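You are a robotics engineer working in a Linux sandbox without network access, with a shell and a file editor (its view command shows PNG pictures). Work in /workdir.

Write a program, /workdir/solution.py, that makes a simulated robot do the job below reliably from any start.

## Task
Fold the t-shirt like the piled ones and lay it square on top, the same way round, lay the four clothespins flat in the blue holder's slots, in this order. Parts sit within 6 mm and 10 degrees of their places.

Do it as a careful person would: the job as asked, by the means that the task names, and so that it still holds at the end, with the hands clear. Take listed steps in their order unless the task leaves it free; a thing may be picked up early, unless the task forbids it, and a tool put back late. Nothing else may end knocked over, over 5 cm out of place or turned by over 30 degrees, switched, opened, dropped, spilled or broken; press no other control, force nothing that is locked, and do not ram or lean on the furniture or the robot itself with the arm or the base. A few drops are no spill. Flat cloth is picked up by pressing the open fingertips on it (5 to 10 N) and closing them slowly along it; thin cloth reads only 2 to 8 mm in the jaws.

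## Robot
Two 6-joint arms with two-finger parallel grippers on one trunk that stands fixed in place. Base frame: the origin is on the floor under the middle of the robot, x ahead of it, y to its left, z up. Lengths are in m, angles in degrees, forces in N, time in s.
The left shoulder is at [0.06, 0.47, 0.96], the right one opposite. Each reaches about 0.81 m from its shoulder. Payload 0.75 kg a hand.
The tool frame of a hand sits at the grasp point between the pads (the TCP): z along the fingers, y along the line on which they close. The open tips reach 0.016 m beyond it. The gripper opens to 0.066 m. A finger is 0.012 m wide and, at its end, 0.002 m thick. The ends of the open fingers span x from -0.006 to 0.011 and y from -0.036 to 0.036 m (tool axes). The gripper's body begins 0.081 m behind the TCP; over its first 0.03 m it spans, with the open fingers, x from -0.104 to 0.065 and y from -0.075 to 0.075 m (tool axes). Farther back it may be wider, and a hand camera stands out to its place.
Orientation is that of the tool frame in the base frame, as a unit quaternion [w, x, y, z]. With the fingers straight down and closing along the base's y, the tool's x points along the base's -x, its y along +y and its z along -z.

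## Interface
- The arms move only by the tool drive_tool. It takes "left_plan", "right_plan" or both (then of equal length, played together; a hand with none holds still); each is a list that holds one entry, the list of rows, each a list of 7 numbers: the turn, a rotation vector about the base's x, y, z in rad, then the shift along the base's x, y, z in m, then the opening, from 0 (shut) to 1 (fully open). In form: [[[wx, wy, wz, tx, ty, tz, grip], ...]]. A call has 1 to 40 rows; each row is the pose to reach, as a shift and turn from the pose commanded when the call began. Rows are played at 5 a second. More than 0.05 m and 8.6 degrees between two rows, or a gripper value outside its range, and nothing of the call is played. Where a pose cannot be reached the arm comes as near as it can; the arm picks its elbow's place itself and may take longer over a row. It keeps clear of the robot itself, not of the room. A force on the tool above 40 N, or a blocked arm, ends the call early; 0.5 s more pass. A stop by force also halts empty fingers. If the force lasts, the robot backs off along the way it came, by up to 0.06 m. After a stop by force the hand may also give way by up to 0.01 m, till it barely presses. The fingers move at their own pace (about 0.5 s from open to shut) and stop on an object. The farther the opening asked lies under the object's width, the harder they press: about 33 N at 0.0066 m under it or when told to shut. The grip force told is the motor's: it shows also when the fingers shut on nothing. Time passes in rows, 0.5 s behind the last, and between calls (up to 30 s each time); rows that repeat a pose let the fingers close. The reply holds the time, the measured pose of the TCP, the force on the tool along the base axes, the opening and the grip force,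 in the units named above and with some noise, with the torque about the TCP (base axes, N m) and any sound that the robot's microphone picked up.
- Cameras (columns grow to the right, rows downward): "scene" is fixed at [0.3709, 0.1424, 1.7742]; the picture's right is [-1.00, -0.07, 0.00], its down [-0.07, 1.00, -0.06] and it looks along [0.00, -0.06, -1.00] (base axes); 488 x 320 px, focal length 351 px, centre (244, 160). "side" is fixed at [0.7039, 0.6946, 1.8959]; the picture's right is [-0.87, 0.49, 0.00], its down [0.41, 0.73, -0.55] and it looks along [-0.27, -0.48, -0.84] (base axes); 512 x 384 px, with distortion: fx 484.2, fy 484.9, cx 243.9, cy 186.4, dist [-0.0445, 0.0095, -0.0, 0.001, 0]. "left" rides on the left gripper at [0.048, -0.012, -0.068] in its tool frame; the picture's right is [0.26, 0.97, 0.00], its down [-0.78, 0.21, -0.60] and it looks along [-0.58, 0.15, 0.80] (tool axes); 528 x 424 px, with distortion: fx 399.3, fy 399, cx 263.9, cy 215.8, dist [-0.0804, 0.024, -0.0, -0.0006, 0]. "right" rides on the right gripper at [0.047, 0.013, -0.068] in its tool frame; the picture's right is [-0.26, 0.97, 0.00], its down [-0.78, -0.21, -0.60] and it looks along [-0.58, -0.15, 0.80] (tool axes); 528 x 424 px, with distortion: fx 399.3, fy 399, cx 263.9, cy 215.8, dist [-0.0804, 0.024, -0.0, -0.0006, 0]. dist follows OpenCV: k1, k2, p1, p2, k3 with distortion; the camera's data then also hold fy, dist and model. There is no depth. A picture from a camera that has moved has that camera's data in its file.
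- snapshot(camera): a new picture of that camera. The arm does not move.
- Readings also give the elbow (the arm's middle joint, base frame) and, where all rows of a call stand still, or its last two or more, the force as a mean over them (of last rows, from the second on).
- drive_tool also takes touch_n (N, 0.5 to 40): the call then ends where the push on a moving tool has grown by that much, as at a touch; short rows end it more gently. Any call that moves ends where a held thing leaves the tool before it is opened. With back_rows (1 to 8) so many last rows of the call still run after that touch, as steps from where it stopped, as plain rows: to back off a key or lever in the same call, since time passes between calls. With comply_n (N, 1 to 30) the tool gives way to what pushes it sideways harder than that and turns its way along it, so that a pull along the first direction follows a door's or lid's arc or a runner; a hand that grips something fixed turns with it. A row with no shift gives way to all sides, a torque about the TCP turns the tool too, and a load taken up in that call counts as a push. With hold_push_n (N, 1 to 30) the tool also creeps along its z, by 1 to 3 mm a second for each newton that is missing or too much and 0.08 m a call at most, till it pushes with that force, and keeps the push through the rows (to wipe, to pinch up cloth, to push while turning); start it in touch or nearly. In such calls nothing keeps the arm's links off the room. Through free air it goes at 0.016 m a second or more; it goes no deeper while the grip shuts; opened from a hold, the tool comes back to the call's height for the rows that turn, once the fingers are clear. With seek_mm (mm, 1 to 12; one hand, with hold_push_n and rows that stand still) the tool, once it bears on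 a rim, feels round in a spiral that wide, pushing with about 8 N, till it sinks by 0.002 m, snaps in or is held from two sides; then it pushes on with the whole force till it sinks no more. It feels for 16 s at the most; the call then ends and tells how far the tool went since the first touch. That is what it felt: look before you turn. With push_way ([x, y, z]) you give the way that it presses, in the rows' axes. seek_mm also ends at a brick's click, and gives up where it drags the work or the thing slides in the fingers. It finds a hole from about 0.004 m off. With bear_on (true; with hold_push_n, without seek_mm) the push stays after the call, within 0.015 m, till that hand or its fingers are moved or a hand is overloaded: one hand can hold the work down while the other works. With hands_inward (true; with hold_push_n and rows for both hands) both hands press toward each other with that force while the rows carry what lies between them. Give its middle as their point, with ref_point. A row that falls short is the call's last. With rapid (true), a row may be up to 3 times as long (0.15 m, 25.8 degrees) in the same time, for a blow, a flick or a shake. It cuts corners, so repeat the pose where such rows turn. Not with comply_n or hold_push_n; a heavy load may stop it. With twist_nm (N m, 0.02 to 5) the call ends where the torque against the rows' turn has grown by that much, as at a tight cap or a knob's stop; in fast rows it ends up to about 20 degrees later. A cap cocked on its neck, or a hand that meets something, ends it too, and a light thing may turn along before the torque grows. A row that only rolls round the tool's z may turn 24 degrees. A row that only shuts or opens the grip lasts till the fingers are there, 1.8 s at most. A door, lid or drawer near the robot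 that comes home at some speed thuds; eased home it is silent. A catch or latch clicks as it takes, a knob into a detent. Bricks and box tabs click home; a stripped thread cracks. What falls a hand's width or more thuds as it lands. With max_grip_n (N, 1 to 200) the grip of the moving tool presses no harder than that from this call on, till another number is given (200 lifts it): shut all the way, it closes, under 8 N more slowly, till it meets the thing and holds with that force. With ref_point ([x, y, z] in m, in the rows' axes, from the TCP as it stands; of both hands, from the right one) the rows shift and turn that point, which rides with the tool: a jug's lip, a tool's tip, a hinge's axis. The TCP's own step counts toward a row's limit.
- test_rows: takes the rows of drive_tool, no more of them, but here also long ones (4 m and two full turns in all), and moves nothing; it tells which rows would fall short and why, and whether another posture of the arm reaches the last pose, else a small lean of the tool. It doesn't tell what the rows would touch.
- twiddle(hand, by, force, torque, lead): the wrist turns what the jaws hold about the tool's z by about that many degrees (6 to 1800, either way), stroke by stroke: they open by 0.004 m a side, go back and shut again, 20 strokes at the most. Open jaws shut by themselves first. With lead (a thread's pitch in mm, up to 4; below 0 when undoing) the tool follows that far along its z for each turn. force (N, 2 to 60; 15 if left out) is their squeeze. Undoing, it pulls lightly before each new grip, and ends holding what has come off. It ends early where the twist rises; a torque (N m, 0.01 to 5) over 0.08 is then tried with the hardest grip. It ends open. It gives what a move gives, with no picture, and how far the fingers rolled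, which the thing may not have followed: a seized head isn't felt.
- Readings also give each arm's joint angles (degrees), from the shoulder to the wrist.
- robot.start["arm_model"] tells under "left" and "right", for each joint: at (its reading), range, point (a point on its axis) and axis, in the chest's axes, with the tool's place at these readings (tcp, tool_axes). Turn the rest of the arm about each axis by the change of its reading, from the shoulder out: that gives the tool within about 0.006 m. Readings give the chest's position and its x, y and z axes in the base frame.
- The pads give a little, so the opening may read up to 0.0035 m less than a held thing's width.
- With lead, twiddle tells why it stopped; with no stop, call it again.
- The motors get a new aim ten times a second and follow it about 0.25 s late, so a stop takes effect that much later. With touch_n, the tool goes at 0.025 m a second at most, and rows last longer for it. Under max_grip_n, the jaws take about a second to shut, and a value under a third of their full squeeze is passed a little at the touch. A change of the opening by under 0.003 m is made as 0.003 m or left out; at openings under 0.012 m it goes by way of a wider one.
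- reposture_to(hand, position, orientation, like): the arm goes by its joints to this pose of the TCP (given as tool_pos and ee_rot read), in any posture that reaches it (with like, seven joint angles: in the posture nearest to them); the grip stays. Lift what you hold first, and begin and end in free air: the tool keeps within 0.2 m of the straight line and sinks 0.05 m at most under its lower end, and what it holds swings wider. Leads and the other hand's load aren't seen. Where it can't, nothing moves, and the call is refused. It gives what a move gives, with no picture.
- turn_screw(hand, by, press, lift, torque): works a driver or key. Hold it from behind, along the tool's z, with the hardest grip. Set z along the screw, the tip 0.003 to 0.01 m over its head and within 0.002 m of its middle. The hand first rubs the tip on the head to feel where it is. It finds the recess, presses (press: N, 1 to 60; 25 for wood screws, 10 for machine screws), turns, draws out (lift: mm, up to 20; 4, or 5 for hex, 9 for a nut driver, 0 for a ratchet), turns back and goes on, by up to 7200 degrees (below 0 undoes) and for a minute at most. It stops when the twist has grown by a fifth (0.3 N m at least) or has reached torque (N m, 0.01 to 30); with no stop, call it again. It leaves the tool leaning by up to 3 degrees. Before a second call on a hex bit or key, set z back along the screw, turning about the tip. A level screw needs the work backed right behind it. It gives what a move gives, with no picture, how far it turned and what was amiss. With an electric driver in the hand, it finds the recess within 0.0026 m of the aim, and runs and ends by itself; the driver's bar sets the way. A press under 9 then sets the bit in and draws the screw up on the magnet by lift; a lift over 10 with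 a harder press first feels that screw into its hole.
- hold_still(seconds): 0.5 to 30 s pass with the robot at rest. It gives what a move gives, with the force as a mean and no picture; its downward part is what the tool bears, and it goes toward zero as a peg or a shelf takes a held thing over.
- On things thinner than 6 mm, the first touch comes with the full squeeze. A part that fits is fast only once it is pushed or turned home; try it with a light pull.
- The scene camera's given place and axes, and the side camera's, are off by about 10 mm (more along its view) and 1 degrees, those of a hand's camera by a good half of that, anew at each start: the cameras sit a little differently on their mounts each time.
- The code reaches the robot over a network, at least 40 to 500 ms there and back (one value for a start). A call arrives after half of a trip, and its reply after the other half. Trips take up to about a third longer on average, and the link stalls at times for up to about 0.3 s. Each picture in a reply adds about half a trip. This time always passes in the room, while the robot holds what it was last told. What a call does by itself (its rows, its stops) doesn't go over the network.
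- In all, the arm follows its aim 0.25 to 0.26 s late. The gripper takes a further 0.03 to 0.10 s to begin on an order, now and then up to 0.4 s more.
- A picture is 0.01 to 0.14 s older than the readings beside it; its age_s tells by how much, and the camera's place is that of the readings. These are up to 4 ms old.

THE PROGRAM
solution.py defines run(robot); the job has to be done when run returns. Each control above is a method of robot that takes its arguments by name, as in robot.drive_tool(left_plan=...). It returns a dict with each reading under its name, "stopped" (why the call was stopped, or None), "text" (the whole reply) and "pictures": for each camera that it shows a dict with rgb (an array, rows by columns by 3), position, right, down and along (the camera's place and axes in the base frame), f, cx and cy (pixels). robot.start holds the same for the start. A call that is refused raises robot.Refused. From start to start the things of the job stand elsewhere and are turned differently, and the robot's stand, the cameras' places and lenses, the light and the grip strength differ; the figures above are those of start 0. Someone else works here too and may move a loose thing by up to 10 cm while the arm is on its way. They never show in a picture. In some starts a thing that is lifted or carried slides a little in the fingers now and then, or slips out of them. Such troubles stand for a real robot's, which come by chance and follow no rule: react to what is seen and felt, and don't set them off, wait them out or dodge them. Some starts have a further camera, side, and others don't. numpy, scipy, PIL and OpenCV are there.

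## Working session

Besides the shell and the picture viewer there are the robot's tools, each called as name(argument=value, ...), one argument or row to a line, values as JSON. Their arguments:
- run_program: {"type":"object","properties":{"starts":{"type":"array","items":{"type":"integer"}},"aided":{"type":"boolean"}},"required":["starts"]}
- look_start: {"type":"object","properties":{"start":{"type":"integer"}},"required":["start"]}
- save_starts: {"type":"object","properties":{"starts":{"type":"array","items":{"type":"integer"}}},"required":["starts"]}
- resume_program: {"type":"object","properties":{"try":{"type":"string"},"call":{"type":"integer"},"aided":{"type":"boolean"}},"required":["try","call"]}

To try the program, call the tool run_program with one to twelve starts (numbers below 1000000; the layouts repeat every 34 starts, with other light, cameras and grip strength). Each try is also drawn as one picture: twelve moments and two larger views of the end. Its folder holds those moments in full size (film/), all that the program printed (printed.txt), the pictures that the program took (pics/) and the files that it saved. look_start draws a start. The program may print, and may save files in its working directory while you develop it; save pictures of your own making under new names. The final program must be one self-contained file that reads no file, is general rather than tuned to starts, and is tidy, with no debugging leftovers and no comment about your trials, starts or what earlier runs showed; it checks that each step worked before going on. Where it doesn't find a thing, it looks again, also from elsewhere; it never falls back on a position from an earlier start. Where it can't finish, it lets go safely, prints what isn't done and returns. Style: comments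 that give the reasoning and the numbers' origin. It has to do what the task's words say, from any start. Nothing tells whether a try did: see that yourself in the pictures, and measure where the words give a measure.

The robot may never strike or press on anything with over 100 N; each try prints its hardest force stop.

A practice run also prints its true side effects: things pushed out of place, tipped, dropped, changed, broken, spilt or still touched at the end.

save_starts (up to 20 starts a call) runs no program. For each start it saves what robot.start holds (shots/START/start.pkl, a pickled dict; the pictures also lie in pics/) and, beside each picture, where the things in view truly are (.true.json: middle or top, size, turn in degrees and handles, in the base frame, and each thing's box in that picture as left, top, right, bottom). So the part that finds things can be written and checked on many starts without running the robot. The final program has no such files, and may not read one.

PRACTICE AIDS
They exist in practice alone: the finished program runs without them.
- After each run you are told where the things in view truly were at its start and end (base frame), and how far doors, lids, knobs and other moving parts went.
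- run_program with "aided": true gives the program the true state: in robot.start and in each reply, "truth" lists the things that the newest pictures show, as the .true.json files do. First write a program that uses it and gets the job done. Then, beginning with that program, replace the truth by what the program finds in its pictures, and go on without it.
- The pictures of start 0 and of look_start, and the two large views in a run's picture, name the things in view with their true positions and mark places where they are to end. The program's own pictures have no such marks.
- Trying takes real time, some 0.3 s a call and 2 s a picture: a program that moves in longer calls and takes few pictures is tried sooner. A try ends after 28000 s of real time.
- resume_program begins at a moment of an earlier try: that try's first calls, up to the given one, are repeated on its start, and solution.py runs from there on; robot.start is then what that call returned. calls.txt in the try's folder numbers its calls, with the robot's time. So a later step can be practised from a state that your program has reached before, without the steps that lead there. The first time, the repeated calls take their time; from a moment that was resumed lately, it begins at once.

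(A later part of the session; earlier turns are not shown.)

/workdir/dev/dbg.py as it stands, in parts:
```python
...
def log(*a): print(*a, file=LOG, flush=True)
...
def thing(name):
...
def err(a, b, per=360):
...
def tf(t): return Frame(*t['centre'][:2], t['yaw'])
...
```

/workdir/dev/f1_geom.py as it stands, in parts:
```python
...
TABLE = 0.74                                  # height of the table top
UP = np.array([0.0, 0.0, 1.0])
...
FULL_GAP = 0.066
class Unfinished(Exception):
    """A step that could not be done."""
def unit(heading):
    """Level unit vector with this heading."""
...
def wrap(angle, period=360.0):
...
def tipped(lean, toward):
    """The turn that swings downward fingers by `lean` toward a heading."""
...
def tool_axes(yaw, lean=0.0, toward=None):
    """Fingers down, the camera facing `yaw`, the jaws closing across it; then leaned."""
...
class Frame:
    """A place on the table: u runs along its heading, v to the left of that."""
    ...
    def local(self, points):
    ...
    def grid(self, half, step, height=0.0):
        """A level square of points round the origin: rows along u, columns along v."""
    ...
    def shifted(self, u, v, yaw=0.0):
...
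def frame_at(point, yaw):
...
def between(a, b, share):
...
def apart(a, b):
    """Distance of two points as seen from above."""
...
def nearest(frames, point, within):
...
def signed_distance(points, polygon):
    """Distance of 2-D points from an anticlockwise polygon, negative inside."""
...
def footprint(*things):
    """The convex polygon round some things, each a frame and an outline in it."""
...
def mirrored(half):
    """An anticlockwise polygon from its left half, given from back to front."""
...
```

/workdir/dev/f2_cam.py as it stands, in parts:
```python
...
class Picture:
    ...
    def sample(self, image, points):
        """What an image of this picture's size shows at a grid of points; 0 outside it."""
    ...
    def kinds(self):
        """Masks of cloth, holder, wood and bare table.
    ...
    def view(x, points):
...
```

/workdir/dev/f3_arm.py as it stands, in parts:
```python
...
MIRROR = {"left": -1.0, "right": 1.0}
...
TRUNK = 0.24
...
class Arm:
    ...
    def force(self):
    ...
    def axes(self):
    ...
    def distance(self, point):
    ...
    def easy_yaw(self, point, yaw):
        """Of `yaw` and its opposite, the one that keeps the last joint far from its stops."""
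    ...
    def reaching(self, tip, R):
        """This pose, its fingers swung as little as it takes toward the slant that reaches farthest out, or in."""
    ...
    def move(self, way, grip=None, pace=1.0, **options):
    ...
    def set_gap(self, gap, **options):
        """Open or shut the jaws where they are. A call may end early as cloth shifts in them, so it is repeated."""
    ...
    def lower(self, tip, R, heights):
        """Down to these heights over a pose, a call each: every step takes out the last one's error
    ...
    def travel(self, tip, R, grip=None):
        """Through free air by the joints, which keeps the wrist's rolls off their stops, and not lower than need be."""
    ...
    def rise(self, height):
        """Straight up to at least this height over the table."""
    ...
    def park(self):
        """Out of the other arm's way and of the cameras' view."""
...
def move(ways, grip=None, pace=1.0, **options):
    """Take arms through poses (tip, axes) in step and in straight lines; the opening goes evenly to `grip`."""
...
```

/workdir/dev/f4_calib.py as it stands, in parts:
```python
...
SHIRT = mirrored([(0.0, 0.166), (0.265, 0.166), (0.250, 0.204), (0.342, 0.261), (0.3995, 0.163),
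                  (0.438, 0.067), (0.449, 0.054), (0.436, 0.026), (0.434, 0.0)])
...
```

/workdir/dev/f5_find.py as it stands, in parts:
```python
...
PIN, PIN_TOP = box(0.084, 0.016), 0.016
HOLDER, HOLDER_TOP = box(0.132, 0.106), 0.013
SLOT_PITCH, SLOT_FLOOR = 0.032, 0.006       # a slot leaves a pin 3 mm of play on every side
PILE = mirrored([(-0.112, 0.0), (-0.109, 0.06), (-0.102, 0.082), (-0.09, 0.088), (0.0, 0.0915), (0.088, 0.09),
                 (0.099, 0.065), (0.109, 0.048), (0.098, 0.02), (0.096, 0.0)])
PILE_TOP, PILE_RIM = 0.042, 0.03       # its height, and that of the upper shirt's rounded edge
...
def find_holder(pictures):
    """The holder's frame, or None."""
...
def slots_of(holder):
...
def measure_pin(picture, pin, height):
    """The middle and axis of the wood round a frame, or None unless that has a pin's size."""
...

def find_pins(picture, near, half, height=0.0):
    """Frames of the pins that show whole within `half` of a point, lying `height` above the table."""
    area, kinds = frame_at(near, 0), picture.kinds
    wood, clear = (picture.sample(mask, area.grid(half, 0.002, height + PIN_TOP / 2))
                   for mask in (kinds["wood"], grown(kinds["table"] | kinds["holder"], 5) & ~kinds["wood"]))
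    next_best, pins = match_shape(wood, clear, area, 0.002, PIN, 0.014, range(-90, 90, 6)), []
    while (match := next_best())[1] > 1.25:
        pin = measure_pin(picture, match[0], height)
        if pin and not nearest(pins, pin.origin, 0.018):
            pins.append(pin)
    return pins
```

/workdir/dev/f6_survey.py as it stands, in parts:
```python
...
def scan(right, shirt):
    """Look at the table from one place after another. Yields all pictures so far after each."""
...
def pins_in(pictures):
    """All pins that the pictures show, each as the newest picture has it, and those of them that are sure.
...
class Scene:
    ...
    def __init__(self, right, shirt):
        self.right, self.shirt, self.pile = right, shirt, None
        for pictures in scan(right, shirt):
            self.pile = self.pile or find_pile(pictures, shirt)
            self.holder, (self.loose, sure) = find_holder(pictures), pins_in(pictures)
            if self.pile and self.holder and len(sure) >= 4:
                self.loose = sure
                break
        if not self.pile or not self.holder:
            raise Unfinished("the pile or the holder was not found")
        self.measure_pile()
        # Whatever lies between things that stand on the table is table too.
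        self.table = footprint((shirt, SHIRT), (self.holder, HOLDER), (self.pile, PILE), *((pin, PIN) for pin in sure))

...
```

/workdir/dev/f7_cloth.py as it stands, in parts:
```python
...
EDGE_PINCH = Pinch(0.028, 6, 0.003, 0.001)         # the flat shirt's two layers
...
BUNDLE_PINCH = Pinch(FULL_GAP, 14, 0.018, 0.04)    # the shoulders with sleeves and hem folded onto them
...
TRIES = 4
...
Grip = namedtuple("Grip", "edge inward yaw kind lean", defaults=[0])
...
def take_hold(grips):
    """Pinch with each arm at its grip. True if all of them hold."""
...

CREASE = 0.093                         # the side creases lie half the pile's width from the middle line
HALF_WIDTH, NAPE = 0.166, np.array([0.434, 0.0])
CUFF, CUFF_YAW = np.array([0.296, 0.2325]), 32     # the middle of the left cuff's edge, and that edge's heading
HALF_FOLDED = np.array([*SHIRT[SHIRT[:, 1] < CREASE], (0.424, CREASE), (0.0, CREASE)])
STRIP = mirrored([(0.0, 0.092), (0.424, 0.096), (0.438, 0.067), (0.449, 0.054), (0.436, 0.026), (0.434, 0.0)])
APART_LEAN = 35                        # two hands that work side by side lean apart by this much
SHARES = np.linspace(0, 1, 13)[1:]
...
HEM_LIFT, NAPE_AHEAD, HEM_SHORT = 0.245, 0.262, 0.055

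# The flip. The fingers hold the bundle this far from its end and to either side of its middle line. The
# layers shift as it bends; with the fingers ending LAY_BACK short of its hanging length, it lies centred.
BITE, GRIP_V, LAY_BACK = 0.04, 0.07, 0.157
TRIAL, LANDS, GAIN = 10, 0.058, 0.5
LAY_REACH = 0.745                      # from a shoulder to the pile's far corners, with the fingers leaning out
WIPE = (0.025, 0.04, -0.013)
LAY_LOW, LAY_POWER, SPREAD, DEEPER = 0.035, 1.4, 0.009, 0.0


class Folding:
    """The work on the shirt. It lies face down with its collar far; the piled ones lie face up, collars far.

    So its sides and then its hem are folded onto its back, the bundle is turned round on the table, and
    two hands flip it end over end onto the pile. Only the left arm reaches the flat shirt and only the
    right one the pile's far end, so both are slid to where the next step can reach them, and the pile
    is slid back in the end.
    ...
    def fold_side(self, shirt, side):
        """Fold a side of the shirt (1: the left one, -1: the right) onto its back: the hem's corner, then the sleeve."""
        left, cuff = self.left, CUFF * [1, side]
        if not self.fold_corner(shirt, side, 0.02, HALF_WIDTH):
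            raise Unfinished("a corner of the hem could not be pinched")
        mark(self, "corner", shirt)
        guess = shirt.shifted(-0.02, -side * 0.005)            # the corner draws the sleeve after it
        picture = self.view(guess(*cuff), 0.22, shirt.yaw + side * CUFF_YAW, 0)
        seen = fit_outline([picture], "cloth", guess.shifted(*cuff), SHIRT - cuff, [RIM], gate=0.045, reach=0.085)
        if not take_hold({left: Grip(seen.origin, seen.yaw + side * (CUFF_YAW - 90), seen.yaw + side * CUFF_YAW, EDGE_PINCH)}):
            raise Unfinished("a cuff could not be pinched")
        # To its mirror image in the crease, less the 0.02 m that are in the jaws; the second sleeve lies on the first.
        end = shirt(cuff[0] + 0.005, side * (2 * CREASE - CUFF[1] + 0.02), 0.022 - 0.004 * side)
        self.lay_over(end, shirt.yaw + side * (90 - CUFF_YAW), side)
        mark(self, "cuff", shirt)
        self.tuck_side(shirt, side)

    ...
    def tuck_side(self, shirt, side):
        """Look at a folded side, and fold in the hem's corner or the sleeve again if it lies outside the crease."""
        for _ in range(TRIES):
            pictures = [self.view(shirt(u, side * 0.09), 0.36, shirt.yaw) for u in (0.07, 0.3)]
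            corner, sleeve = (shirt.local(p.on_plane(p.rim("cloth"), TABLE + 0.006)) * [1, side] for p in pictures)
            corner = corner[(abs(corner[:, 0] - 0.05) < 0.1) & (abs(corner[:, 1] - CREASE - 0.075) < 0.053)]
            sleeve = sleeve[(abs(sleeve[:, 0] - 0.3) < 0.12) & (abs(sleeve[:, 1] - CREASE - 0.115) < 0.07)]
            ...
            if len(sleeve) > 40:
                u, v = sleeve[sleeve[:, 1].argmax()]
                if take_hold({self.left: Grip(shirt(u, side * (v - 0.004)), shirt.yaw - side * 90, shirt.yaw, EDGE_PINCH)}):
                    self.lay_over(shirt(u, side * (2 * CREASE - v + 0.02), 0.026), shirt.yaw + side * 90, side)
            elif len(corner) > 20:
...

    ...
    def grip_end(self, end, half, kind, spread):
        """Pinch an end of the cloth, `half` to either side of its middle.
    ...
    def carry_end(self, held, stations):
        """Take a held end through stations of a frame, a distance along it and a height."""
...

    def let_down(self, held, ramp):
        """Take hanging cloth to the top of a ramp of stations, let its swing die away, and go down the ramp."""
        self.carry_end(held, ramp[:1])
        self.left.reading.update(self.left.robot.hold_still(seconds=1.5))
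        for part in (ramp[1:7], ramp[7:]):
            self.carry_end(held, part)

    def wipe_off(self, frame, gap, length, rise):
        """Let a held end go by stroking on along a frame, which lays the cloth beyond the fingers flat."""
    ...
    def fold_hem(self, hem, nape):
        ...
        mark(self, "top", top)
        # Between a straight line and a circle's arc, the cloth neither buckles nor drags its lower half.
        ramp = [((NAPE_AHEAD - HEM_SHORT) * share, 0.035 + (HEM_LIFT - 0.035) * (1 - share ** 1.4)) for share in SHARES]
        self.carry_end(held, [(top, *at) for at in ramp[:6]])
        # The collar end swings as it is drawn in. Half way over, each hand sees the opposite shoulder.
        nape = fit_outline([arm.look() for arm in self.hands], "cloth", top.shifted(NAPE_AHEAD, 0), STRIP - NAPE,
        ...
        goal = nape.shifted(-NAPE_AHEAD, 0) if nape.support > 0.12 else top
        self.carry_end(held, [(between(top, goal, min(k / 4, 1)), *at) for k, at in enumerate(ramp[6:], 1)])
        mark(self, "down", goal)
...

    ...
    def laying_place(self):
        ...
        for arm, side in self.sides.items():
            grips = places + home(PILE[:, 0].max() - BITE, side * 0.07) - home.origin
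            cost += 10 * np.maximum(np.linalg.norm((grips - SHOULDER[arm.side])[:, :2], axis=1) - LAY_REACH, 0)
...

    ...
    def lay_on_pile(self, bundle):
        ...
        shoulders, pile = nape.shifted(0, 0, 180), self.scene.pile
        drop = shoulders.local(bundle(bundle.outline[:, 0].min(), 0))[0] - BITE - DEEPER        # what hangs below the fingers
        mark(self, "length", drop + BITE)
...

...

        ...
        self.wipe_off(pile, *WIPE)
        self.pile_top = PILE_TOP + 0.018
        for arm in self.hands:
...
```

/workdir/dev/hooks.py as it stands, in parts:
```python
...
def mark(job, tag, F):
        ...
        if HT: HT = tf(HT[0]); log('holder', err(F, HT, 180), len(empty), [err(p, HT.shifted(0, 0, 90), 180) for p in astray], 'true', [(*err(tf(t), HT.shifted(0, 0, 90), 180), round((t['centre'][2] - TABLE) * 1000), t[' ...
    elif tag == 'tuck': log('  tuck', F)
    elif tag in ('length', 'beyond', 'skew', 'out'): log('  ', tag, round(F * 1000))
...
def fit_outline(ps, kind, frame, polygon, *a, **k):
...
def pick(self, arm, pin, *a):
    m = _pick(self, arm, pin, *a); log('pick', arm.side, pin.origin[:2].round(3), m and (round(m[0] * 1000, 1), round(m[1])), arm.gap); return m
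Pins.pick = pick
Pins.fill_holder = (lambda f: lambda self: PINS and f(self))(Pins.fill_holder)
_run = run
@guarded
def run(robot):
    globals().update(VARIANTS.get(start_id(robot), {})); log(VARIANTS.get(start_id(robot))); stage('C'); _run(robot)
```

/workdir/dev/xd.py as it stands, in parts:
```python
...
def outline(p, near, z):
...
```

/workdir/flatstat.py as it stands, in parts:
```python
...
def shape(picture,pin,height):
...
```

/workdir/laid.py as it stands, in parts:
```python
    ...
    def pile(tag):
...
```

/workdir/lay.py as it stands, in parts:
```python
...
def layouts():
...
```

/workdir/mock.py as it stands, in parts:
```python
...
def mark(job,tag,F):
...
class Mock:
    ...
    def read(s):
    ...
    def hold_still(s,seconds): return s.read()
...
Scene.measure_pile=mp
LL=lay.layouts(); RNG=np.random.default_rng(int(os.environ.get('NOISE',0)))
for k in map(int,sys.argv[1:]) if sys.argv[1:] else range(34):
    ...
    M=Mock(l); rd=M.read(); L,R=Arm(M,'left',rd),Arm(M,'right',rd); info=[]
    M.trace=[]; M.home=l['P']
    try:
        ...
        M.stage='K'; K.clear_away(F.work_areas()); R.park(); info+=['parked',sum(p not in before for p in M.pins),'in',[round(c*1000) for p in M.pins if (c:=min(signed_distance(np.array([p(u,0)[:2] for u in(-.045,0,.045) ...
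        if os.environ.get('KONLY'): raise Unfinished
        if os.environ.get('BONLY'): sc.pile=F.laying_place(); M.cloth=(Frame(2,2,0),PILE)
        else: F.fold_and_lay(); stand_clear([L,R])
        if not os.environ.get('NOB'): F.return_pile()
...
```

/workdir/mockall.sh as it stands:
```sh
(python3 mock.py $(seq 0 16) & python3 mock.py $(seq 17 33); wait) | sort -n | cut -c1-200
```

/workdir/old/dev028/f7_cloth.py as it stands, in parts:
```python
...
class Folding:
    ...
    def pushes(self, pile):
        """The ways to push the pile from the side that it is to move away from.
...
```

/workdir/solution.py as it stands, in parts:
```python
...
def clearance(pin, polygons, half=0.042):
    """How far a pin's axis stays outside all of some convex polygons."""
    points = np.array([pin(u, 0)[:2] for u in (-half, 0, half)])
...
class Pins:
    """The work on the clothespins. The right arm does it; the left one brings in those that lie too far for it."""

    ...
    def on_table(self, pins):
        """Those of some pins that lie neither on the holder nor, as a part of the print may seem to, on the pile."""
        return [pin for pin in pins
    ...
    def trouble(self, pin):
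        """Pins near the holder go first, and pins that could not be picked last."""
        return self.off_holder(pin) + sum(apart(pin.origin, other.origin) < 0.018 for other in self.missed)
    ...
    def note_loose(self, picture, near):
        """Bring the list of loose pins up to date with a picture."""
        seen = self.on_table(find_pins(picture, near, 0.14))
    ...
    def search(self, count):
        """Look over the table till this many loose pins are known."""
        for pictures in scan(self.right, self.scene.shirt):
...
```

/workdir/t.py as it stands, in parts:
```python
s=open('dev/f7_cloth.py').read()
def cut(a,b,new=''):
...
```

```bash
cd /workdir; cat runs/03[2-5]_*/log.txt | grep '^pick' | awk '{print $NF}' | sort -n | uniq -c | tr '\n' ';'; echo; python3 - <<'E'
import re
s=open('dev/f7_cloth.py').read()
def rep(a,b,n=1):
    global s
    assert s.count(a)==n,(a,s.count(a)); s=s.replace(a,b)
rep('''CREASE = 0.093                         # the side creases lie half the pile's width from the middle line
''','''CREASE = 0.09                          # from the middle line: half the pile's width, less the fold's bulge
''')
rep("STRIP = mirrored([(0.0, 0.092), (0.424, 0.096),","STRIP = mirrored([(0.0, 0.089), (0.424, 0.093),")
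rep('''# The flip. The fingers hold the bundle this far from its end and to either side of its middle line. The
# layers shift as it bends; with the fingers ending LAY_BACK short of its hanging length, it lies centred.
BITE, GRIP_V, LAY_BACK = 0.04, 0.07, 0.157
TRIAL, LANDS, GAIN = 10, 0.058, 0.5
LAY_REACH = 0.745                      # from a shoulder to the pile's far corners, with the fingers leaning out
WIPE = (0.025, 0.04, -0.013)
LAY_LOW, LAY_POWER, SPREAD, DEEPER = 0.035, 1.4, 0.009, 0.0
''','''# The flip. The fingers hold the bundle this far from its end and to either side of its middle line.
BITE, GRIP_V = 0.04, 0.068
# It lies centred on the pile if the fingers start to lay it from here (u, v in the pile's frame): its fold
# curls about 0.05 m ahead of them as it lands, and it hangs a little to their left.
TOUCH_DOWN = (-0.163, -0.004)
LAY_REACH = 0.745                      # from a shoulder to the pile's far corners, with the fingers leaning out


def ramp(run, drop, floor=0.0):
    """The distances and heights along which hanging cloth is laid down, till the lower finger just clears it.

    Between a straight line and a circle's arc, the cloth neither buckles nor drags the part that lies already.
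    """
    return [(run * share, floor + 0.035 + (drop - 0.035) * (1 - share ** 1.4)) for share in [0, *SHARES]]
''')
rep('''    def let_down(self, held, ramp):
        """Take hanging cloth to the top of a ramp of stations, let its swing die away, and go down the ramp."""
        self.carry_end(held, ramp[:1])
        self.left.reading.update(self.left.robot.hold_still(seconds=1.5))
        for part in (ramp[1:7], ramp[7:]):
            self.carry_end(held, part)
''','''    def let_down(self, held, frame, way):
        """Take hanging cloth to the top of a ramp along a frame, let its swing die away, and go down the ramp."""
        stations = [(frame, *at) for at in way]
        self.carry_end(held, stations[:1])
        self.left.reading.update(self.left.robot.hold_still(seconds=1.5))
        for part in (stations[1:7], stations[7:]):
            self.carry_end(held, part)
''')
rep('''        # Between a straight line and a circle's arc, the cloth neither buckles nor drags its lower half.
        ramp = [((NAPE_AHEAD - HEM_SHORT) * share, 0.035 + (HEM_LIFT - 0.035) * (1 - share ** 1.4)) for share in SHARES]
        self.carry_end(held, [(top, *at) for at in ramp[:6]])
''','''        way = ramp(NAPE_AHEAD - HEM_SHORT, HEM_LIFT)
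        self.carry_end(held, [(top, *at) for at in way[1:7]])
''')
rep("enumerate(ramp[6:], 1)","enumerate(way[7:], 1)")
a=s.index("        drop = shoulders.local(bundle("); b=s.index("        self.pile_top = PILE_TOP + 0.018")
s=s[:a]+'''        drop = shoulders.local(bundle(bundle.outline[:, 0].min(), 0))[0] - BITE        # what hangs below the fingers
        mark(self, "length", drop + BITE)
        held = self.grip_end(shoulders, GRIP_V, BUNDLE_PINCH, 0.009)
        self.carry_end(held, [(shoulders, 0.05 + 0.04 * share, 0.025 + 0.235 * share) for share in SHARES])
        # The layers sag unevenly as they are lifted. Let down once on the bare table, where they slide, they square up.
        bare, touch, way = shoulders.shifted(0.04, 0), pile.shifted(*TOUCH_DOWN), ramp(drop + 0.01, drop)
        self.let_down(held, bare, way[:10])
        self.carry_end(held, [(bare, *at) for at in way[8::-1]]
                       + [(between(bare, touch, share), 0, 0.26) for share in SHARES[2::3]])
        mark(self, "hung", pile)
        self.let_down(held, touch, ramp(drop + 0.01, drop, PILE_TOP))
        mark(self, "laid", pile)
        self.wipe_off(pile, 0.025, BITE, -0.013)
'''+s[b:]
rep('''        if not take_hold({left: Grip(seen.origin, seen.yaw + side * (CUFF_YAW - 90), seen.yaw + side * CUFF_YAW, EDGE_PINCH)}):
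''','''        along = seen.yaw + side * CUFF_YAW
        if not take_hold({left: Grip(seen.origin, along - side * 90, along, EDGE_PINCH)}):
''')
rep('''                if take_hold({self.left: Grip(shirt(u, side * (v - 0.004)), shirt.yaw - side * 90, shirt.yaw, EDGE_PINCH)}):
''','''                grip = Grip(shirt(u, side * (v - 0.004)), shirt.yaw - side * 90, shirt.yaw, EDGE_PINCH)
                if take_hold({self.left: grip}):
''')
rep("side * 0.07) - home.origin","side * GRIP_V) - home.origin")
open('dev/f7_cloth.py','w').write(s)
E
awk 'length>120{print FILENAME": "FNR": "length}' dev/f[0-9]*.py
```

```text
      1 0.0121;      4 0.0134;     26 0.0135;     38 0.0136;     50 0.0137;     63 0.0138;     21 0.0139;     12 0.014;      1 0.0141;      1 0.0142;      1 0.0143;      1 0.0153;      1 0.029;      1 0.0295;      3 0.0296;      4 0.0297;      1 0.0298;      4 0.0299;     15 0.03;      4 0.0301;      3 0.0302;      1 0.0305;      1 0.0648;     14 0.0655;      2 0.0656;      1 0.0657;      1 0.0658;      2 0.0659;      1 0.0661;
dev/f2_cam.py: 64: 121
dev/f3_arm.py: 124: 124
dev/f7_cloth.py: 198: 121
dev/f7_cloth.py: 204: 121
dev/f7_cloth.py: 364: 121
dev/f7_cloth.py: 426: 122
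dev/f8_pins.py: 34: 122
dev/f8_pins.py: 41: 124
dev/f8_pins.py: 120: 126
dev/f8_pins.py: 122: 130
dev/f8_pins.py: 125: 129
dev/f8_pins.py: 142: 134
dev/f8_pins.py: 160: 128
dev/f8_pins.py: 179: 130
```

```bash
cd /workdir; grep -H '^pick.*None' runs/03[2-5]_*/log.txt | awk '{print $1,$2,$3,$4,$NF}' | sed 's/runs.//;s/.log.txt:pick//' | sort | uniq -c | awk '{printf "%s;", $0}' | tr -s ' '
```

```text
 1 032_start0 [0.465 0.113] None 0.03; 1 032_start0 [0.467 0.113] None 0.03; 1 032_start0 [0.467 0.114] None 0.0296; 1 032_start0 [0.467 0.114] None 0.0299; 1 032_start0 [0.467 0.115] None 0.0296; 1 032_start0 [0.467 0.115] None 0.0299; 1 032_start0 [0.468 0.115] None 0.0296; 1 032_start0 [0.468 0.115] None 0.0302; 1 032_start27 [ 0.24 -0.002] 0.0656; 1 032_start31 [0.574 0.03 ] 0.03; 1 032_start31 [0.575 0.033] None 0.0297; 1 032_start31 [0.576 0.032] None 0.0297; 1 032_start31 [0.576 0.041] None 0.03; 1 032_start31 [0.578 0.037] None 0.0297; 1 032_start31 [0.582 0.048] None 0.03; 1 032_start31 [0.589 0.056] None 0.0297; 1 032_start31 [0.594 0.042] None 0.0302; 1 032_start31 [0.596 0.048] None 0.0302; 1 032_start31 [0.598 0.052] None 0.03; 1 032_start31 [0.599 0.055] None 0.03; 1 032_start31 [0.599 0.057] None 0.029; 2 032_start31 [0.599 0.057] None 0.03; 1 032_start31 [0.599 0.057] None 0.0305; 1 032_start31 [0.599 0.058] None 0.03; 3 032_start31 [0.6 0.058] None 0.03; 1 032_start4 [ 0.309 -0.235] 0.0648; 1 033_start4 right [ 0.468 0.0659; 1 033_start4 right [ 0.47 0.03; 1 033_start7 right [ 0.492 0.0659; 1 033_start7 right [ 0.494 0.0301; 1 034_start0 right [ 0.31 0.0298; 1 034_start0 right [ 0.31 0.0657; 1 034_start10 right [ 0.294 0.0299; 1 034_start11 right [ 0.389 0.0299; 1 034_start11 right [ 0.39 0.0656; 1 034_start15 right [ 0.26 0.0655; 1 034_start15 right [ 0.614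 0.0655; 1 034_start15 right [ 0.615 0.0655; 1 034_start15 right [ 0.671 0.0655; 2 034_start15 right [ 0.672 0.0655; 1 034_start15 right [ 0.674 0.0655; 1 034_start15 right [0.215 0.087] 0.0655; 1 034_start15 right [0.216 0.093] 0.0655; 1 034_start15 right [0.24 0.057] 0.0655; 1 034_start15 right [0.247 0.057] 0.0658; 1 034_start15 right [0.249 0.06 0.0655; 1 034_start15 right [0.252 0.062] 0.0655; 1 034_start15 right [0.255 0.071] 0.0655; 1 034_start26 right [ 0.262 0.0295; 1 034_start26 right [ 0.264 0.0301; 1 034_start26 right [ 0.362 0.0301; 1 034_start26 right [0.235 0.054] 0.0661; 1 034_start31 right [ 0.504 0.0655; 1 034_start31 right [ 0.506 0.03; 1 034_start32 right [ 0.325 0.0301;
```

```bash
cd /workdir; cat > dev/f8_pins.py <<'E'
# ---------------------------------------------------------------- pins

PIN_GRIP = 0.009                       # fingertips over a pin's underside: in a slot they stay 2 mm over the ribs
PIN_OPENING = 0.03                     # 7 mm to spare on either side of a pin
PIN_FORCE = 15                         # half the full squeeze: ample for a few grams, and a pin's jaws stay shut
PIN_REACH = 0.64                       # farther from a shoulder, the fingers lean too much to take a pin squarely
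ROLL = 55                              # a square bar tips over past 45 degrees; the gripper still clears the table

# How a pin lies in the hand: how far its middle is ahead of the fingertips, their lean along it,
# and whether it lay on its side.
Hold = namedtuple("Hold", "ahead lean on_side")


def clearance(pin, polygons, half=0.042):
    """How far a pin's axis stays outside all of some convex polygons."""
    points = np.array([pin(u, 0)[:2] for u in (-half, 0, half)])
    return min((signed_distance(points, polygon).min() for polygon in polygons), default=1.0)


def lies_in(slot, pin, margin):
    """Whether a pin is within a slot's 3 mm of play, and a margin for the measurement."""
    return (abs(slot.local([pin(-0.03, 0), pin(0.03, 0)])) < np.array([0.033, 0.003]) + margin).all()


def holds_pin(arm):
    """The jaws read 13.5 to 15.5 mm on a pin's middle, and 12 mm on its nose."""
    return 0.0128 < arm.gap < 0.021


class Pins:
    """The work on the clothespins. The right arm does it; the left one brings in those that lie too far for it."""

    def __init__(self, left, right, scene):
        self.left, self.right, self.scene = left, right, scene
        self.missed = []               # where a pick has failed

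    def off_holder(self, pin):
        return signed_distance(self.scene.holder.local([pin.origin]), HOLDER)[0]

    def on_table(self, pins):
        """Those of some pins that lie neither on the holder nor, as a part of the print may seem to, on the pile."""
        return [pin for pin in pins if self.off_holder(pin) > 0.005
                and signed_distance(self.scene.pile.local([pin.origin]), PILE)[0] > -0.01]

    def trouble(self, pin):
        """Pins near the holder go first, and pins that could not be picked last."""
        return self.off_holder(pin) + sum(apart(pin.origin, other.origin) < 0.018 for other in self.missed)

    def arm_for(self, pin):
        far = self.right.distance(pin.origin) > max(PIN_REACH, self.left.distance(pin.origin))
        return self.left if far else self.right

    def look(self, arm, place, height=0.0, aside=0.03):
        """A close picture along a frame. The camera rides `aside` of what it shows; this puts it straight above."""
        yaw = arm.easy_yaw(place.origin, place.yaw)
        arm.rise(0.12)
        return arm.view(place(0, 0, height) - unit(yaw + 90) * aside * MIRROR[arm.side], 0.23, yaw)

    def note_loose(self, picture, near):
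        """Bring the list of loose pins up to date with a picture."""
        seen = self.on_table(find_pins(picture, near, 0.14))
        self.scene.loose = seen + [pin for pin in self.scene.loose
                                   if not nearest(seen, pin.origin, 0.018) and apart(pin.origin, near) > 0.018]

    def search(self, count):
        """Look over the table till this many loose pins are known."""
        for pictures in scan(self.right, self.scene.shirt):
            self.scene.holder = find_holder(pictures) or self.scene.holder
            self.scene.loose, sure = map(self.on_table, pins_in(pictures))
            if len(sure) >= count:
                self.scene.loose = sure
                return

    def pick(self, arm, pin, height=0.0):
        """Lift the pin at or near a frame. Returns its hold, or None if it was not got."""
        for _ in range(3):
            picture = self.look(arm, pin, height)
            self.note_loose(picture, pin.origin)
            seen = nearest(find_pins(picture, pin.origin, 0.08, height), pin.origin, 0.025)
            if not seen:
                return None
            shift, pin = apart(seen.origin, pin.origin), seen
            if shift < 0.012:
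                break
        yaw = arm.easy_yaw(pin.origin, pin.yaw)
        tip, R = arm.reaching(pin(0, 0, height + PIN_GRIP), tool_axes(yaw))
        arm.move([(tip + UP * 0.05, R)], PIN_OPENING / FULL_GAP)
        arm.lower(tip, R, [0.028, 0.014, 0.005, 0.0])
        if arm.tip[2] < tip[2] + 0.005 + height:       # else a finger stands on something; on the holder, it may
            arm.set_gap(0, max_grip_n=PIN_FORCE)
        hold = Hold((pin.origin - arm.tip) @ unit(yaw),                # sideways, the jaws centre it
                    np.degrees(np.arctan2(arm.axes[:, 2] @ unit(yaw), -arm.axes[2, 2])),
                    pin_shape(picture, pin, height)[0] < FLAT_HOLLOW / 2)
        mark(self, "shape", (picture, pin, height))
        if holds_pin(arm):
            arm.rise(0.05)
        if not holds_pin(arm):
            self.release(arm)
            self.missed.append(pin)
            return None
        self.scene.loose = [other for other in self.scene.loose if apart(other.origin, pin.origin) > 0.018]
        return hold

    def laying_pose(self, arm, hold, place, height):
        """The pose that puts the held pin level at a frame, with its underside this high."""
        yaw = arm.easy_yaw(place.origin, place.yaw)
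        return arm.reaching(place(0, 0, height + PIN_GRIP) - unit(yaw) * hold.ahead, tool_axes(yaw, hold.lean))

    def bring(self, arm, tip, R):
        """Carry the held pin to just over a pose. False if it slipped out on the way."""
        # Carried low, a pin that slips does not bounce far; near the pile it has to go higher.
        clear = signed_distance(self.scene.pile.local(np.linspace(arm.tip, tip, 12)), PILE).min()
        level = 0.05 if clear > 0.07 else 0.13
        arm.rise(level)
        arm.travel(np.r_[tip[:2], TABLE + level], R)
        arm.lower(tip, R, [0.025, 0.015])
        return arm.gap > 0.007

    def release(self, arm):
        """Let a pin go. Low down the jaws open only as wide as a slot: wedged in one, they would lift the holder."""
        tip, R = arm.tip, arm.axes
        arm.set_gap(max(arm.gap, 0.0178))
        arm.move([(tip + UP * 0.006, R)], pace=0.1)
        arm.set_gap(max(arm.gap, 0.026))
        arm.move([(tip + UP * up, R) for up in (0.02, 0.05)], pace=0.5)

    def put_down(self, arm, hold, place):
        tip, R = self.laying_pose(arm, hold, place, 0.002)
        if self.bring(arm, tip, R):
            arm.lower(tip, R, [0.008, 0.003, 0.0])
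            self.release(arm)
            self.note_loose(self.look(arm, place), place.origin)

    def sinks(self, tip, R):
        """Lower the held pin to a pose. False if it meets a rib, 7 mm higher: the tool then trails and pushes."""
        for height in (0.01, 0.004, 0.0):
            self.right.move([(tip + UP * height, R)])
            mark(self, "sink", (tip, height))
            if self.right.tip[2] > tip[2] + height + 0.0038 or height and self.right.force[2] > 7:
                return False
        return True

    def put_in_slot(self, hold, slot):
        """Set the held pin on a slot's floor; dropped from over the ribs, it may stay leaning on one."""
        right = self.right
        if not self.bring(right, *self.laying_pose(right, hold, slot, SLOT_FLOOR)):
            return
        for u, v in ((0, 0), (0, 0.003), (0, -0.003), (0.004, 0), (-0.004, 0)):
            tip, R = self.laying_pose(right, hold, slot.shifted(u, v), SLOT_FLOOR)
            if u or v:
                right.move([(right.tip + UP * 0.015, R), (tip + UP * 0.024, R), (tip + UP * 0.016, R)], pace=0.5)
            if self.sinks(tip, R):
                return self.release(right)
        self.put_down(right, hold, self.place_by_holder())

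    def roll_over(self, hold):
        """Lay the held pin down a quarter turn rolled: the hand leans across it till it stands on an edge, past its
        balance, and then draws the lower finger from under it."""
        right = self.right
        place = self.place_by_holder(behind=0.15)
        tip, R = self.laying_pose(right, hold, place, 0.005)
        out = place.yaw + 90
        R = tipped(ROLL, out) @ R
        right.rise(0.13)
        if self.bring(right, tip, R):
            right.lower(tip, R, [0.008, 0.003, 0.0])
            right.set_gap(0.021)
            right.move([(tip - unit(out) * 0.02 + UP * up, R) for up in (0.004, 0.13)], pace=0.3)
            self.note_loose(self.look(right, place), place.origin)

    def free_places(self, reaching, yaws, taken):
        """Frames on the table that some arms reach, with room for a pin and the fingers beside some polygons."""
        points = self.scene.holder.grid(0.3, 0.012).reshape(-1, 3)
        places = [frame_at(point, yaw) for point in points[signed_distance(points[:, :2], self.scene.table) < 0]
                  if point[0] > 0.26 and max(arm.distance(point) for arm in reaching) < PIN_REACH - 0.01
                  for yaw in yaws]
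        return [place for place in places if clearance(place, taken, 0.03) > 0.026]

    def taken(self, but=None):
        """The polygons of what stands on the table, the flat shirt apart."""
        things = [(self.scene.holder, HOLDER), (self.scene.pile, PILE)]
        return [footprint(thing) for thing in things + [(pin, PIN) for pin in self.scene.loose if pin is not but]]

    def place_by_holder(self, behind=0.0):
        """A roomy place near the holder. So far `behind` it, on its right, there is room for the leaning gripper."""
        taken, holder = self.taken(), self.scene.holder

        def merit(place):
            room = min(clearance(place.shifted(0, -behind * share), taken) for share in (0, 0.5, 0.75, 1))
            return min(room, 0.04) - apart(place.origin, holder.origin) / 20 - max(TRUNK - place(0, -behind)[0], 0)

        places = self.free_places([self.right], (-90, -60, -30, 0), taken)
        if not places:
            raise Unfinished("there is no room to lay a clothespin down")
        return max(places, key=merit)

    def set_aside(self, pin, areas=(), blocked=()):
        """Move a pin within the right arm's reach, off `blocked` and as far as possible out of `areas`.

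        False if there is no better place for it.
        """
        arm = self.arm_for(pin)
        place = max(self.free_places([arm, self.right], (0, 90), self.taken(but=pin) + list(blocked)), default=None,
                    key=lambda place: min(clearance(place, areas), 0.05) - apart(place.origin, pin.origin) / 20)
        if not place or arm is self.right and clearance(place, areas) < clearance(pin, areas) + 0.01:
            return False
        if arm is self.left:
            self.right.park()
        if hold := self.pick(arm, pin):
            self.put_down(arm, hold, place)
        if arm is self.left:
            arm.park()
        return True

    def clear_away(self, areas):
        """Move the loose pins out of some areas, as far as there is room for them beside the flat shirt."""
        shirt = footprint((self.scene.shirt, SHIRT))
        for _ in range(10):
            if len(self.scene.loose) < 4:
                self.search(4)
            pins = sorted(self.scene.loose, key=lambda pin: clearance(pin, areas))
            if not any(self.set_aside(pin, areas, [shirt]) for pin in pins if clearance(pin, areas) < 0):
                return

    def check_holder(self):
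        """Look at the holder. Returns its empty slots, and the pins that lie on it clearly out of any slot."""
        for _ in range(4):
            picture = self.look(self.right, self.scene.holder.shifted(0, 0, 90), SLOT_FLOOR, aside=0)
            seen = find_holder([picture])
            if not seen:
                self.search(4)
                continue
            shift, self.scene.holder = apart(seen.origin, self.scene.holder.origin), seen
            if shift < 0.012:
                break
        else:
            raise Unfinished("the holder was not found")
        self.note_loose(picture, seen.origin)
        slots, u, v = slots_of(seen), np.linspace(-0.04, 0.04, 40)[:, None, None], np.linspace(-0.006, 0.006, 7)[:, None]
        empty = [slot for slot in slots if picture.sample(picture.kinds["wood"], slot(u, v, 0.014)).mean() < 0.1]
        return empty, [pin for pin in find_pins(picture, seen.origin, 0.11, SLOT_FLOOR)
                       if self.off_holder(pin) < 0.005 and not any(lies_in(slot, pin, 0.006) for slot in slots)]

    def misfit(self, slot):
        """Look at a slot from straight above. Returns None if a pin lies flat in it, else where to take one out."""
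        picture = self.look(self.right, slot, SLOT_FLOOR)
        pin = measure_pin(picture, slot, SLOT_FLOOR)
        mark(self, "slot", (picture, slot, pin))
        if not pin:
            return slot
        hollow, width = pin_shape(picture, pin, SLOT_FLOOR)
        return None if lies_in(slot, pin, 0.002) and hollow > FLAT_HOLLOW and width < FLAT_WIDTH else pin

    def take_out(self, pin):
        """Move a pin from the holder to the table, where it shows how it lies."""
        if hold := self.pick(self.right, pin, SLOT_FLOOR):
            self.put_down(self.right, hold, self.place_by_holder())

    def fill_slots(self):
        for _ in range(16):
            empty, astray = self.check_holder()
            mark(self, "holder", (self.scene.holder, empty, astray))
            if astray:
                self.take_out(astray[0])
                continue
            if not empty:
                return
            if not self.scene.loose:
                self.search(len(empty))
            pin = min(self.scene.loose, key=self.trouble, default=None)
            if not pin or self.arm_for(pin) is self.left and self.set_aside(pin):
                continue
            hold = self.pick(self.right, pin)
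            if hold and hold.on_side:
                self.roll_over(hold)
            elif hold:
                self.put_in_slot(hold, empty[0])
        raise Unfinished("not all of them are in the holder")

    def fill_holder(self):
        misfits = []
        for _ in range(TRIES):
            for pin in misfits:
                self.take_out(pin)
            self.fill_slots()
            misfits = list(filter(None, map(self.misfit, slots_of(self.scene.holder))))
            if not misfits:
                return
        raise Unfinished("not all of them seem to lie flat in their slots")
E
python3 - <<'E'
s=open('dev/f5_find.py').read()
s=s.replace('''def find_pins(picture''','''# From above, a flat pin shows the gap between its halves: 155 mm2 or more, within a width of 16.5 mm.
# One that leans on a rib shows 110 mm2 at most, within 18.5 mm or more; one on its side hardly any.
FLAT_HOLLOW, FLAT_WIDTH = 130e-6, 0.0175


def pin_shape(picture, pin, height):
    """The area of the gap between a pin's halves, and its width, as the picture shows them."""
    step = 0.0005
    wood = picture.sample(picture.kinds["wood"], pin.grid(0.05, step, height + PIN_TOP)) > 0.5
    wood = wood[:, abs(np.linspace(-0.05, 0.05, len(wood))) < 0.0152]
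    rows = wood[wood.any(1)]
    width = rows.shape[1] - rows.argmax(1) - rows[:, ::-1].argmax(1)
    return (width - rows.sum(1)).sum() * step ** 2, np.median(width) * step


def find_pins(picture''')
open('dev/f5_find.py','w').write(s)
s=open('dev/hooks.py').read()
s=s.replace('''    elif tag == 'tuck':''','''    elif tag == 'sink': log('  sink', round(F[1] * 1000), ((job.right.tip - F[0]) * 1000 - [0, 0, F[1] * 1000]).round(1), job.right.force, job.right.gap)
    elif tag in ('shape', 'slot'):
        pic, pin, h = F if tag == 'shape' else (F[0], F[2], SLOT_FLOOR)
        T = min(thing('clothespin'), key=lambda t: apart(t['centre'], (pin or F[1]).origin), default=None); HT = thing('blue holder')
        more = ''
        if tag == 'slot' and HT and T:
            ST = nearest(slots_of(tf(HT[0])), F[1].origin, 1); own = nearest(slots_of(fit_outline([pic], "holder", job.scene.holder, HOLDER, [0.001, HOLDER_TOP])), F[1].origin, 1)
            ST = frame_at(ST.origin, F[1].yaw + wrap(ST.yaw - F[1].yaw, 180)); more = ('seen', err(pin, F[1], 180), 'own', err(pin, own, 180), 'true', err(tf(T), ST, 180))
        log(' ', tag, pin and (np.array(pin_shape(pic, pin, h)) * [1e6, 1e3]).round(1), T and ('tilt', T['tilt'], 'z', round((T['centre'][2] - TABLE) * 1000)), *more)
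    elif tag == 'tuck':''')
s=s.replace("m and (round(m[0] * 1000, 1), round(m[1])), arm.gap)","m and (round(m[0] * 1000, 1), round(m[1]), m[2]), arm.gap)")
s=s.replace("Pins.pick = pick\n","""Pins.pick = pick
def logged(name):
    f = getattr(Pins, name)
    def g(self, *a):
        log(name); r = f(self, *a); log('  done', name, self.right.gap, self.right.force); return r
    setattr(Pins, name, g)
for n in ('put_down', 'put_in_slot', 'roll_over', 'take_out'): logged(n)
""")
open('dev/hooks.py','w').write(s)
s=open('mock.py').read()
s=s.replace("LL=lay.layouts()","""ONSIDE=[int(os.environ.get('ONSIDE',0))]
def pin_shape(*a):
    if M.stage=='P' and M.onside>0: M.onside-=1; return 0,.016
    return 200e-6,.016
LL=lay.layouts()""")
s=s.replace("M.trace=[]; M.home","M.onside=ONSIDE[0]; M.trace=[]; M.home")
s=s.replace("        if os.environ.get('KONLY'): raise Unfinished\n","        if os.environ.get('KONLY'): raise Unfinished\n        if os.environ.get('PONLY'): M.cloth=(Frame(2,2,0),PILE); M.stage='P'; K.fill_holder(); R.park(); raise Unfinished('ok')\n")
open('mock.py','w').write(s)
E
time PONLY=1 ONSIDE=1 bash mockall.sh
```

```text
0 parked 2 in [] y 0.17 ok ['l', 'r', 'r', 'r', 'r', 'r', 'r'] 152 20 522 {'P:rlow': -8}
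1 parked 2 in [] y 0.16 ok ['r', 'r', 'r', 'r', 'r', 'r', 'r'] 151 20 473 {'P:rlow': -8}
2 parked 3 in [] y 0.16 ok ['r', 'r', 'r', 'r', 'r', 'r', 'r', 'r'] 172 22 533 {'P:rlow': -8}
3 parked 1 in [] y 0.16 ok ['r', 'r', 'r', 'r', 'r', 'r'] 130 18 423 {'P:rnear': -251, 'P:rlow': 12}
4 parked 3 in [] y 0.16 ok ['r', 'r', 'r', 'r', 'r', 'r', 'r', 'r'] 172 22 592 {'P:rlow': 15}
5 parked 2 in [] y 0.16 ok ['r', 'r', 'r', 'r', 'r', 'r', 'r'] 150 20 498 {'K:rnear': -249, 'P:rlow': -8, 'P:rnear': -250}
6 parked 1 in [] y 0.16 ok ['r', 'r', 'r', 'r', 'r', 'r'] 130 18 483 {'P:rnear': -246, 'P:rlow': -8}
7 parked 1 in [-1] y 0.16 ok ['r', 'r', 'r', 'r', 'r', 'r'] 129 18 421 {'P:rlow': -8}
8 parked 1 in [] y 0.16 ok ['r', 'r', 'r', 'r', 'r', 'r'] 130 18 450 {'P:rlow': -8}
9 parked 2 in [] y 0.16 ok ['r', 'r', 'r', 'r', 'r', 'r', 'r'] 150 20 542 {'K:rnear': -253, 'P:rnear': -203, 'P:rlow': -8}
10 parked 1 in [] y 0.16 ok ['r', 'r', 'r', 'r', 'r', 'r'] 129 18 431 {'P:rlow': -8, 'P:rnear': -244}
11 incomplete
12 parked 1 in [] y 0.16 ok ['r', 'r', 'r', 'r', 'r', 'r'] 129 18 449 {'P:rlow': -8}
13 parked 2 in [] y 0.16 ok ['l', 'r', 'r', 'r', 'r', 'r', 'r'] 153 20 516 {'K:lnear': -251, 'P:rlow': -8}
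14 parked 2 in [] y 0.16 ok ['l', 'r', 'r', 'r', 'r', 'r', 'r'] 153 20 590 {'P:rlow': -8}
15 parked 3 in [] y 0.16 ok ['l', 'r', 'r', 'r', 'r', 'r', 'r', 'r'] 174 22 593 {'P:rlow': -8}
16 parked 2 in [] y 0.16 ok ['l', 'r', 'r', 'r', 'r', 'r', 'r'] 153 20 528 {'K:lnear': -251, 'P:rlow': -8}
17 parked 0 in [] y 0.16 ok ['r', 'r', 'r', 'r', 'r'] 108 16 365 {'P:rlow': -8, 'P:rnear': -254}
18 parked 1 in [-1] y 0.16 ok ['r', 'r', 'r', 'r', 'r', 'r'] 130 18 472 {'P:rlow': -8}
19 parked 2 in [] y 0.16 ok ['l', 'r', 'r', 'r', 'r', 'r', 'r'] 153 20 554 {'P:rlow': -8}
20 parked 2 in [] y 0.16 ok ['r', 'r', 'r', 'r', 'r', 'r', 'r'] 151 20 514 {'P:rlow': 13}
21 parked 3 in [] y 0.16 ok ['r', 'l', 'r', 'r', 'r', 'r', 'r', 'r'] 175 22 675 {'P:rlow': -8}
22 parked 3 in [] y 0.16 ok ['r', 'r', 'r', 'r', 'r', 'r', 'r', 'r'] 170 22 558 {'P:rlow': 9}
23 parked 2 in [] y 0.16 ok ['r', 'l', 'r', 'r', 'r', 'r', 'r'] 153 20 574 {'P:rlow': -8}
24 parked 2 in [] y 0.16 ok ['r', 'r', 'r', 'r', 'r', 'r', 'r'] 151 20 563 {'P:rnear': -234, 'P:rlow': -2}
25 parked 1 in [] y 0.16 ok ['r', 'r', 'r', 'r', 'r', 'r'] 130 18 440 {'P:rlow': -8}
26 parked 3 in [] y 0.16 ok ['r', 'r', 'r', 'r', 'r', 'r', 'r', 'r'] 171 22 551 {'P:rlow': -8}
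27 parked 3 in [] y 0.16 ok ['l', 'r', 'r', 'r', 'r', 'r', 'r', 'r'] 174 22 599 {'P:rlow': 11}
28 parked 2 in [] y 0.16 ok ['r', 'l', 'r', 'r', 'r', 'r', 'r'] 152 20 560 {'P:rlow': -8}
29 incomplete
30 parked 1 in [] y 0.16 ok ['r', 'r', 'r', 'r', 'r', 'r'] 130 18 482 {'P:rlow': -8, 'P:rnear': -236}
31 parked 4 in [] y 0.16 ok ['r', 'r', 'l', 'r', 'r', 'r', 'r', 'r', 'r'] 194 24 674 {'P:rlow': -8}
32 parked 3 in [] y 0.16 ok ['r', 'l', 'r', 'r', 'r', 'r', 'r', 'r'] 173 22 622 {'P:rlow': -8}
33 parked 1 in [] y 0.16 ok ['r', 'r', 'r', 'r', 'r', 'r'] 129 18 430 {'P:rlow': -8, 'P:rnear': -251}
real	2m33.590s
user	4m59.728s
sys	0m2.489s
```

```bash
cd /workdir; python3 - <<'E'
s=open('dev/f8_pins.py').read()
a=s.index("    def roll_over("); b=s.index("    def free_places(")
s=s[:a]+'''    def roll_over(self, hold):
        """Lay the held pin down a quarter turn rolled: the hand leans across it till it stands on an edge, past its
        balance, and then draws the lower finger from under it."""
        right = self.right
        if abs(hold.lean) > 5:         # leaning along the pin as well, the gripper would meet the table
            return self.put_down(right, hold, self.place_by_holder())
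        place = self.place_by_holder(behind=0.16)
        tip, upright = place(0, 0, 0.014), tool_axes(right.easy_yaw(place.origin, place.yaw))
        R = tipped(ROLL, place.yaw + 90) @ upright
        right.rise(0.13)
        right.travel(*right.reaching(tip + UP * 0.11, upright))
        right.lower(tip, R, [0.11, 0.03, 0.012, 0.004, 0.0])
        right.set_gap(0.021)
        right.move([(tip - place.v * 0.02 + UP * up, R) for up in (0.004, 0.11)], pace=0.3)
        right.move([right.reaching(right.tip, upright)])
        self.note_loose(self.look(right, place), place.origin)

'''+s[b:]
a=s.index("    def place_by_holder("); b=s.index("    def set_aside(")
s=s[:a]+'''    def place_by_holder(self, behind=0.0):
        """A free place near the holder, with room for a leaning gripper so far `behind` it, on its right."""
        taken, holder = self.taken(), self.scene.holder.origin
        places = sorted(self.free_places([self.right], (-90, -60, -30, 0), taken),
                        key=lambda place: apart(place.origin, holder))
        for place in places:
            strips = [place.shifted(0, v) for v in np.linspace(0, -behind, 6)]
            if strips[-1].origin[0] > TRUNK + 0.02 and min(clearance(strip, taken) for strip in strips) > 0.025:
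                return place
        raise Unfinished("there is no room to lay one of them down")

'''+s[b:]
open('dev/f8_pins.py','w').write(s)
E
cat > pmock.sh <<'E'
(python3 mock.py $(seq 0 16) & python3 mock.py $(seq 17 33); wait) | sort -n | sed 's/parked.*y 0...//' | cut -c1-200
E
time PONLY=1 ONSIDE=1 bash pmock.sh
```

```text
0  ok ['l', 'r', 'r', 'r', 'r', 'r', 'r'] 154 20 533 {'P:rlow': -8}
1  ok ['r', 'r', 'r', 'r', 'r', 'r', 'r'] 152 20 473 {'P:rlow': -8}
2  ok ['r', 'r', 'r', 'r', 'r', 'r', 'r', 'r'] 173 22 533 {'P:rlow': -8}
3  ok ['r', 'r', 'r', 'r', 'r', 'r'] 131 18 419 {'P:rlow': -8}
4  ok ['r', 'r', 'r', 'r', 'r', 'r', 'r', 'r'] 172 22 578 {'P:rlow': -8}
5  ok ['r', 'r', 'r', 'r', 'r', 'r', 'r'] 151 20 498 {'K:rnear': -249, 'P:rlow': -8, 'P:rnear': -250}
6  ok ['r', 'r', 'r', 'r', 'r', 'r'] 131 18 476 {'P:rnear': -246, 'P:rlow': -8}
7  ok ['r', 'r', 'r', 'r', 'r', 'r'] 130 18 426 {'P:rlow': -8}
8  ok ['r', 'r', 'r', 'r', 'r', 'r'] 131 18 439 {'P:rlow': -8}
9  there is no room to lay one of them down ['r', 'r', 'r'] 53 6 190 {'K:rnear': -253, 'P:rnear': -253}
10  ok ['r', 'r', 'r', 'r', 'r', 'r'] 130 18 440 {'P:rlow': -8, 'P:rnear': -244}
11 incomplete
12  ok ['r', 'r', 'r', 'r', 'r', 'r'] 131 18 478 {'P:rstep': 30, 'P:rlow': -8}
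13  ok ['l', 'r', 'r', 'r', 'r', 'r', 'r'] 154 20 518 {'K:lnear': -251, 'P:rlow': -8}
14  ok ['l', 'r', 'r', 'r', 'r', 'r', 'r'] 154 20 593 {'P:rlow': -8}
15  there is no room to lay one of them down ['l', 'r', 'r', 'r'] 77 8 285 {}
16  ok ['l', 'r', 'r', 'r', 'r', 'r', 'r'] 154 20 520 {'K:lnear': -251, 'P:rlow': -8}
17  ok ['r', 'r', 'r', 'r', 'r'] 109 16 379 {'P:rlow': -8, 'P:rnear': -254}
18  ok ['r', 'r', 'r', 'r', 'r', 'r'] 130 18 470 {'P:rlow': -8}
19  ok ['l', 'r', 'r', 'r', 'r', 'r', 'r'] 154 20 563 {'P:rlow': -8}
20  ok ['r', 'r', 'r', 'r', 'r', 'r', 'r'] 152 20 549 {'P:rstep': 35, 'P:rlow': -8}
21  ok ['r', 'l', 'r', 'r', 'r', 'r', 'r', 'r'] 176 22 671 {'P:rlow': -8}
22  ok ['r', 'r', 'r', 'r', 'r', 'r', 'r', 'r'] 171 22 560 {'P:rlow': -8}
23  ok ['r', 'l', 'r', 'r', 'r', 'r', 'r'] 153 20 573 {'P:rlow': -8}
24  there is no room to lay one of them down ['r', 'r', 'r'] 53 6 205 {}
25  ok ['r', 'r', 'r', 'r', 'r', 'r'] 131 18 435 {'P:rlow': -8}
26  ok ['r', 'r', 'r', 'r', 'r', 'r', 'r', 'r'] 172 22 525 {'P:rlow': -8}
27  there is no room to lay one of them down ['l', 'r', 'r', 'r'] 76 8 276 {}
28  there is no room to lay one of them down ['r', 'l', 'r'] 56 6 203 {}
29 incomplete
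30  ok ['r', 'r', 'r', 'r', 'r', 'r'] 131 18 494 {'P:rlow': -8, 'P:rnear': -236}
31  ok ['r', 'r', 'l', 'r', 'r', 'r', 'r', 'r', 'r'] 195 24 650 {'P:rlow': -8}
32  there is no room to lay one of them down ['r', 'l', 'r', 'r'] 77 8 286 {}
33  ok ['r', 'r', 'r', 'r', 'r', 'r'] 130 18 434 {'P:rlow': -8, 'P:rnear': -251}
real	2m13.247s
user	4m12.653s
sys	0m1.847s
```

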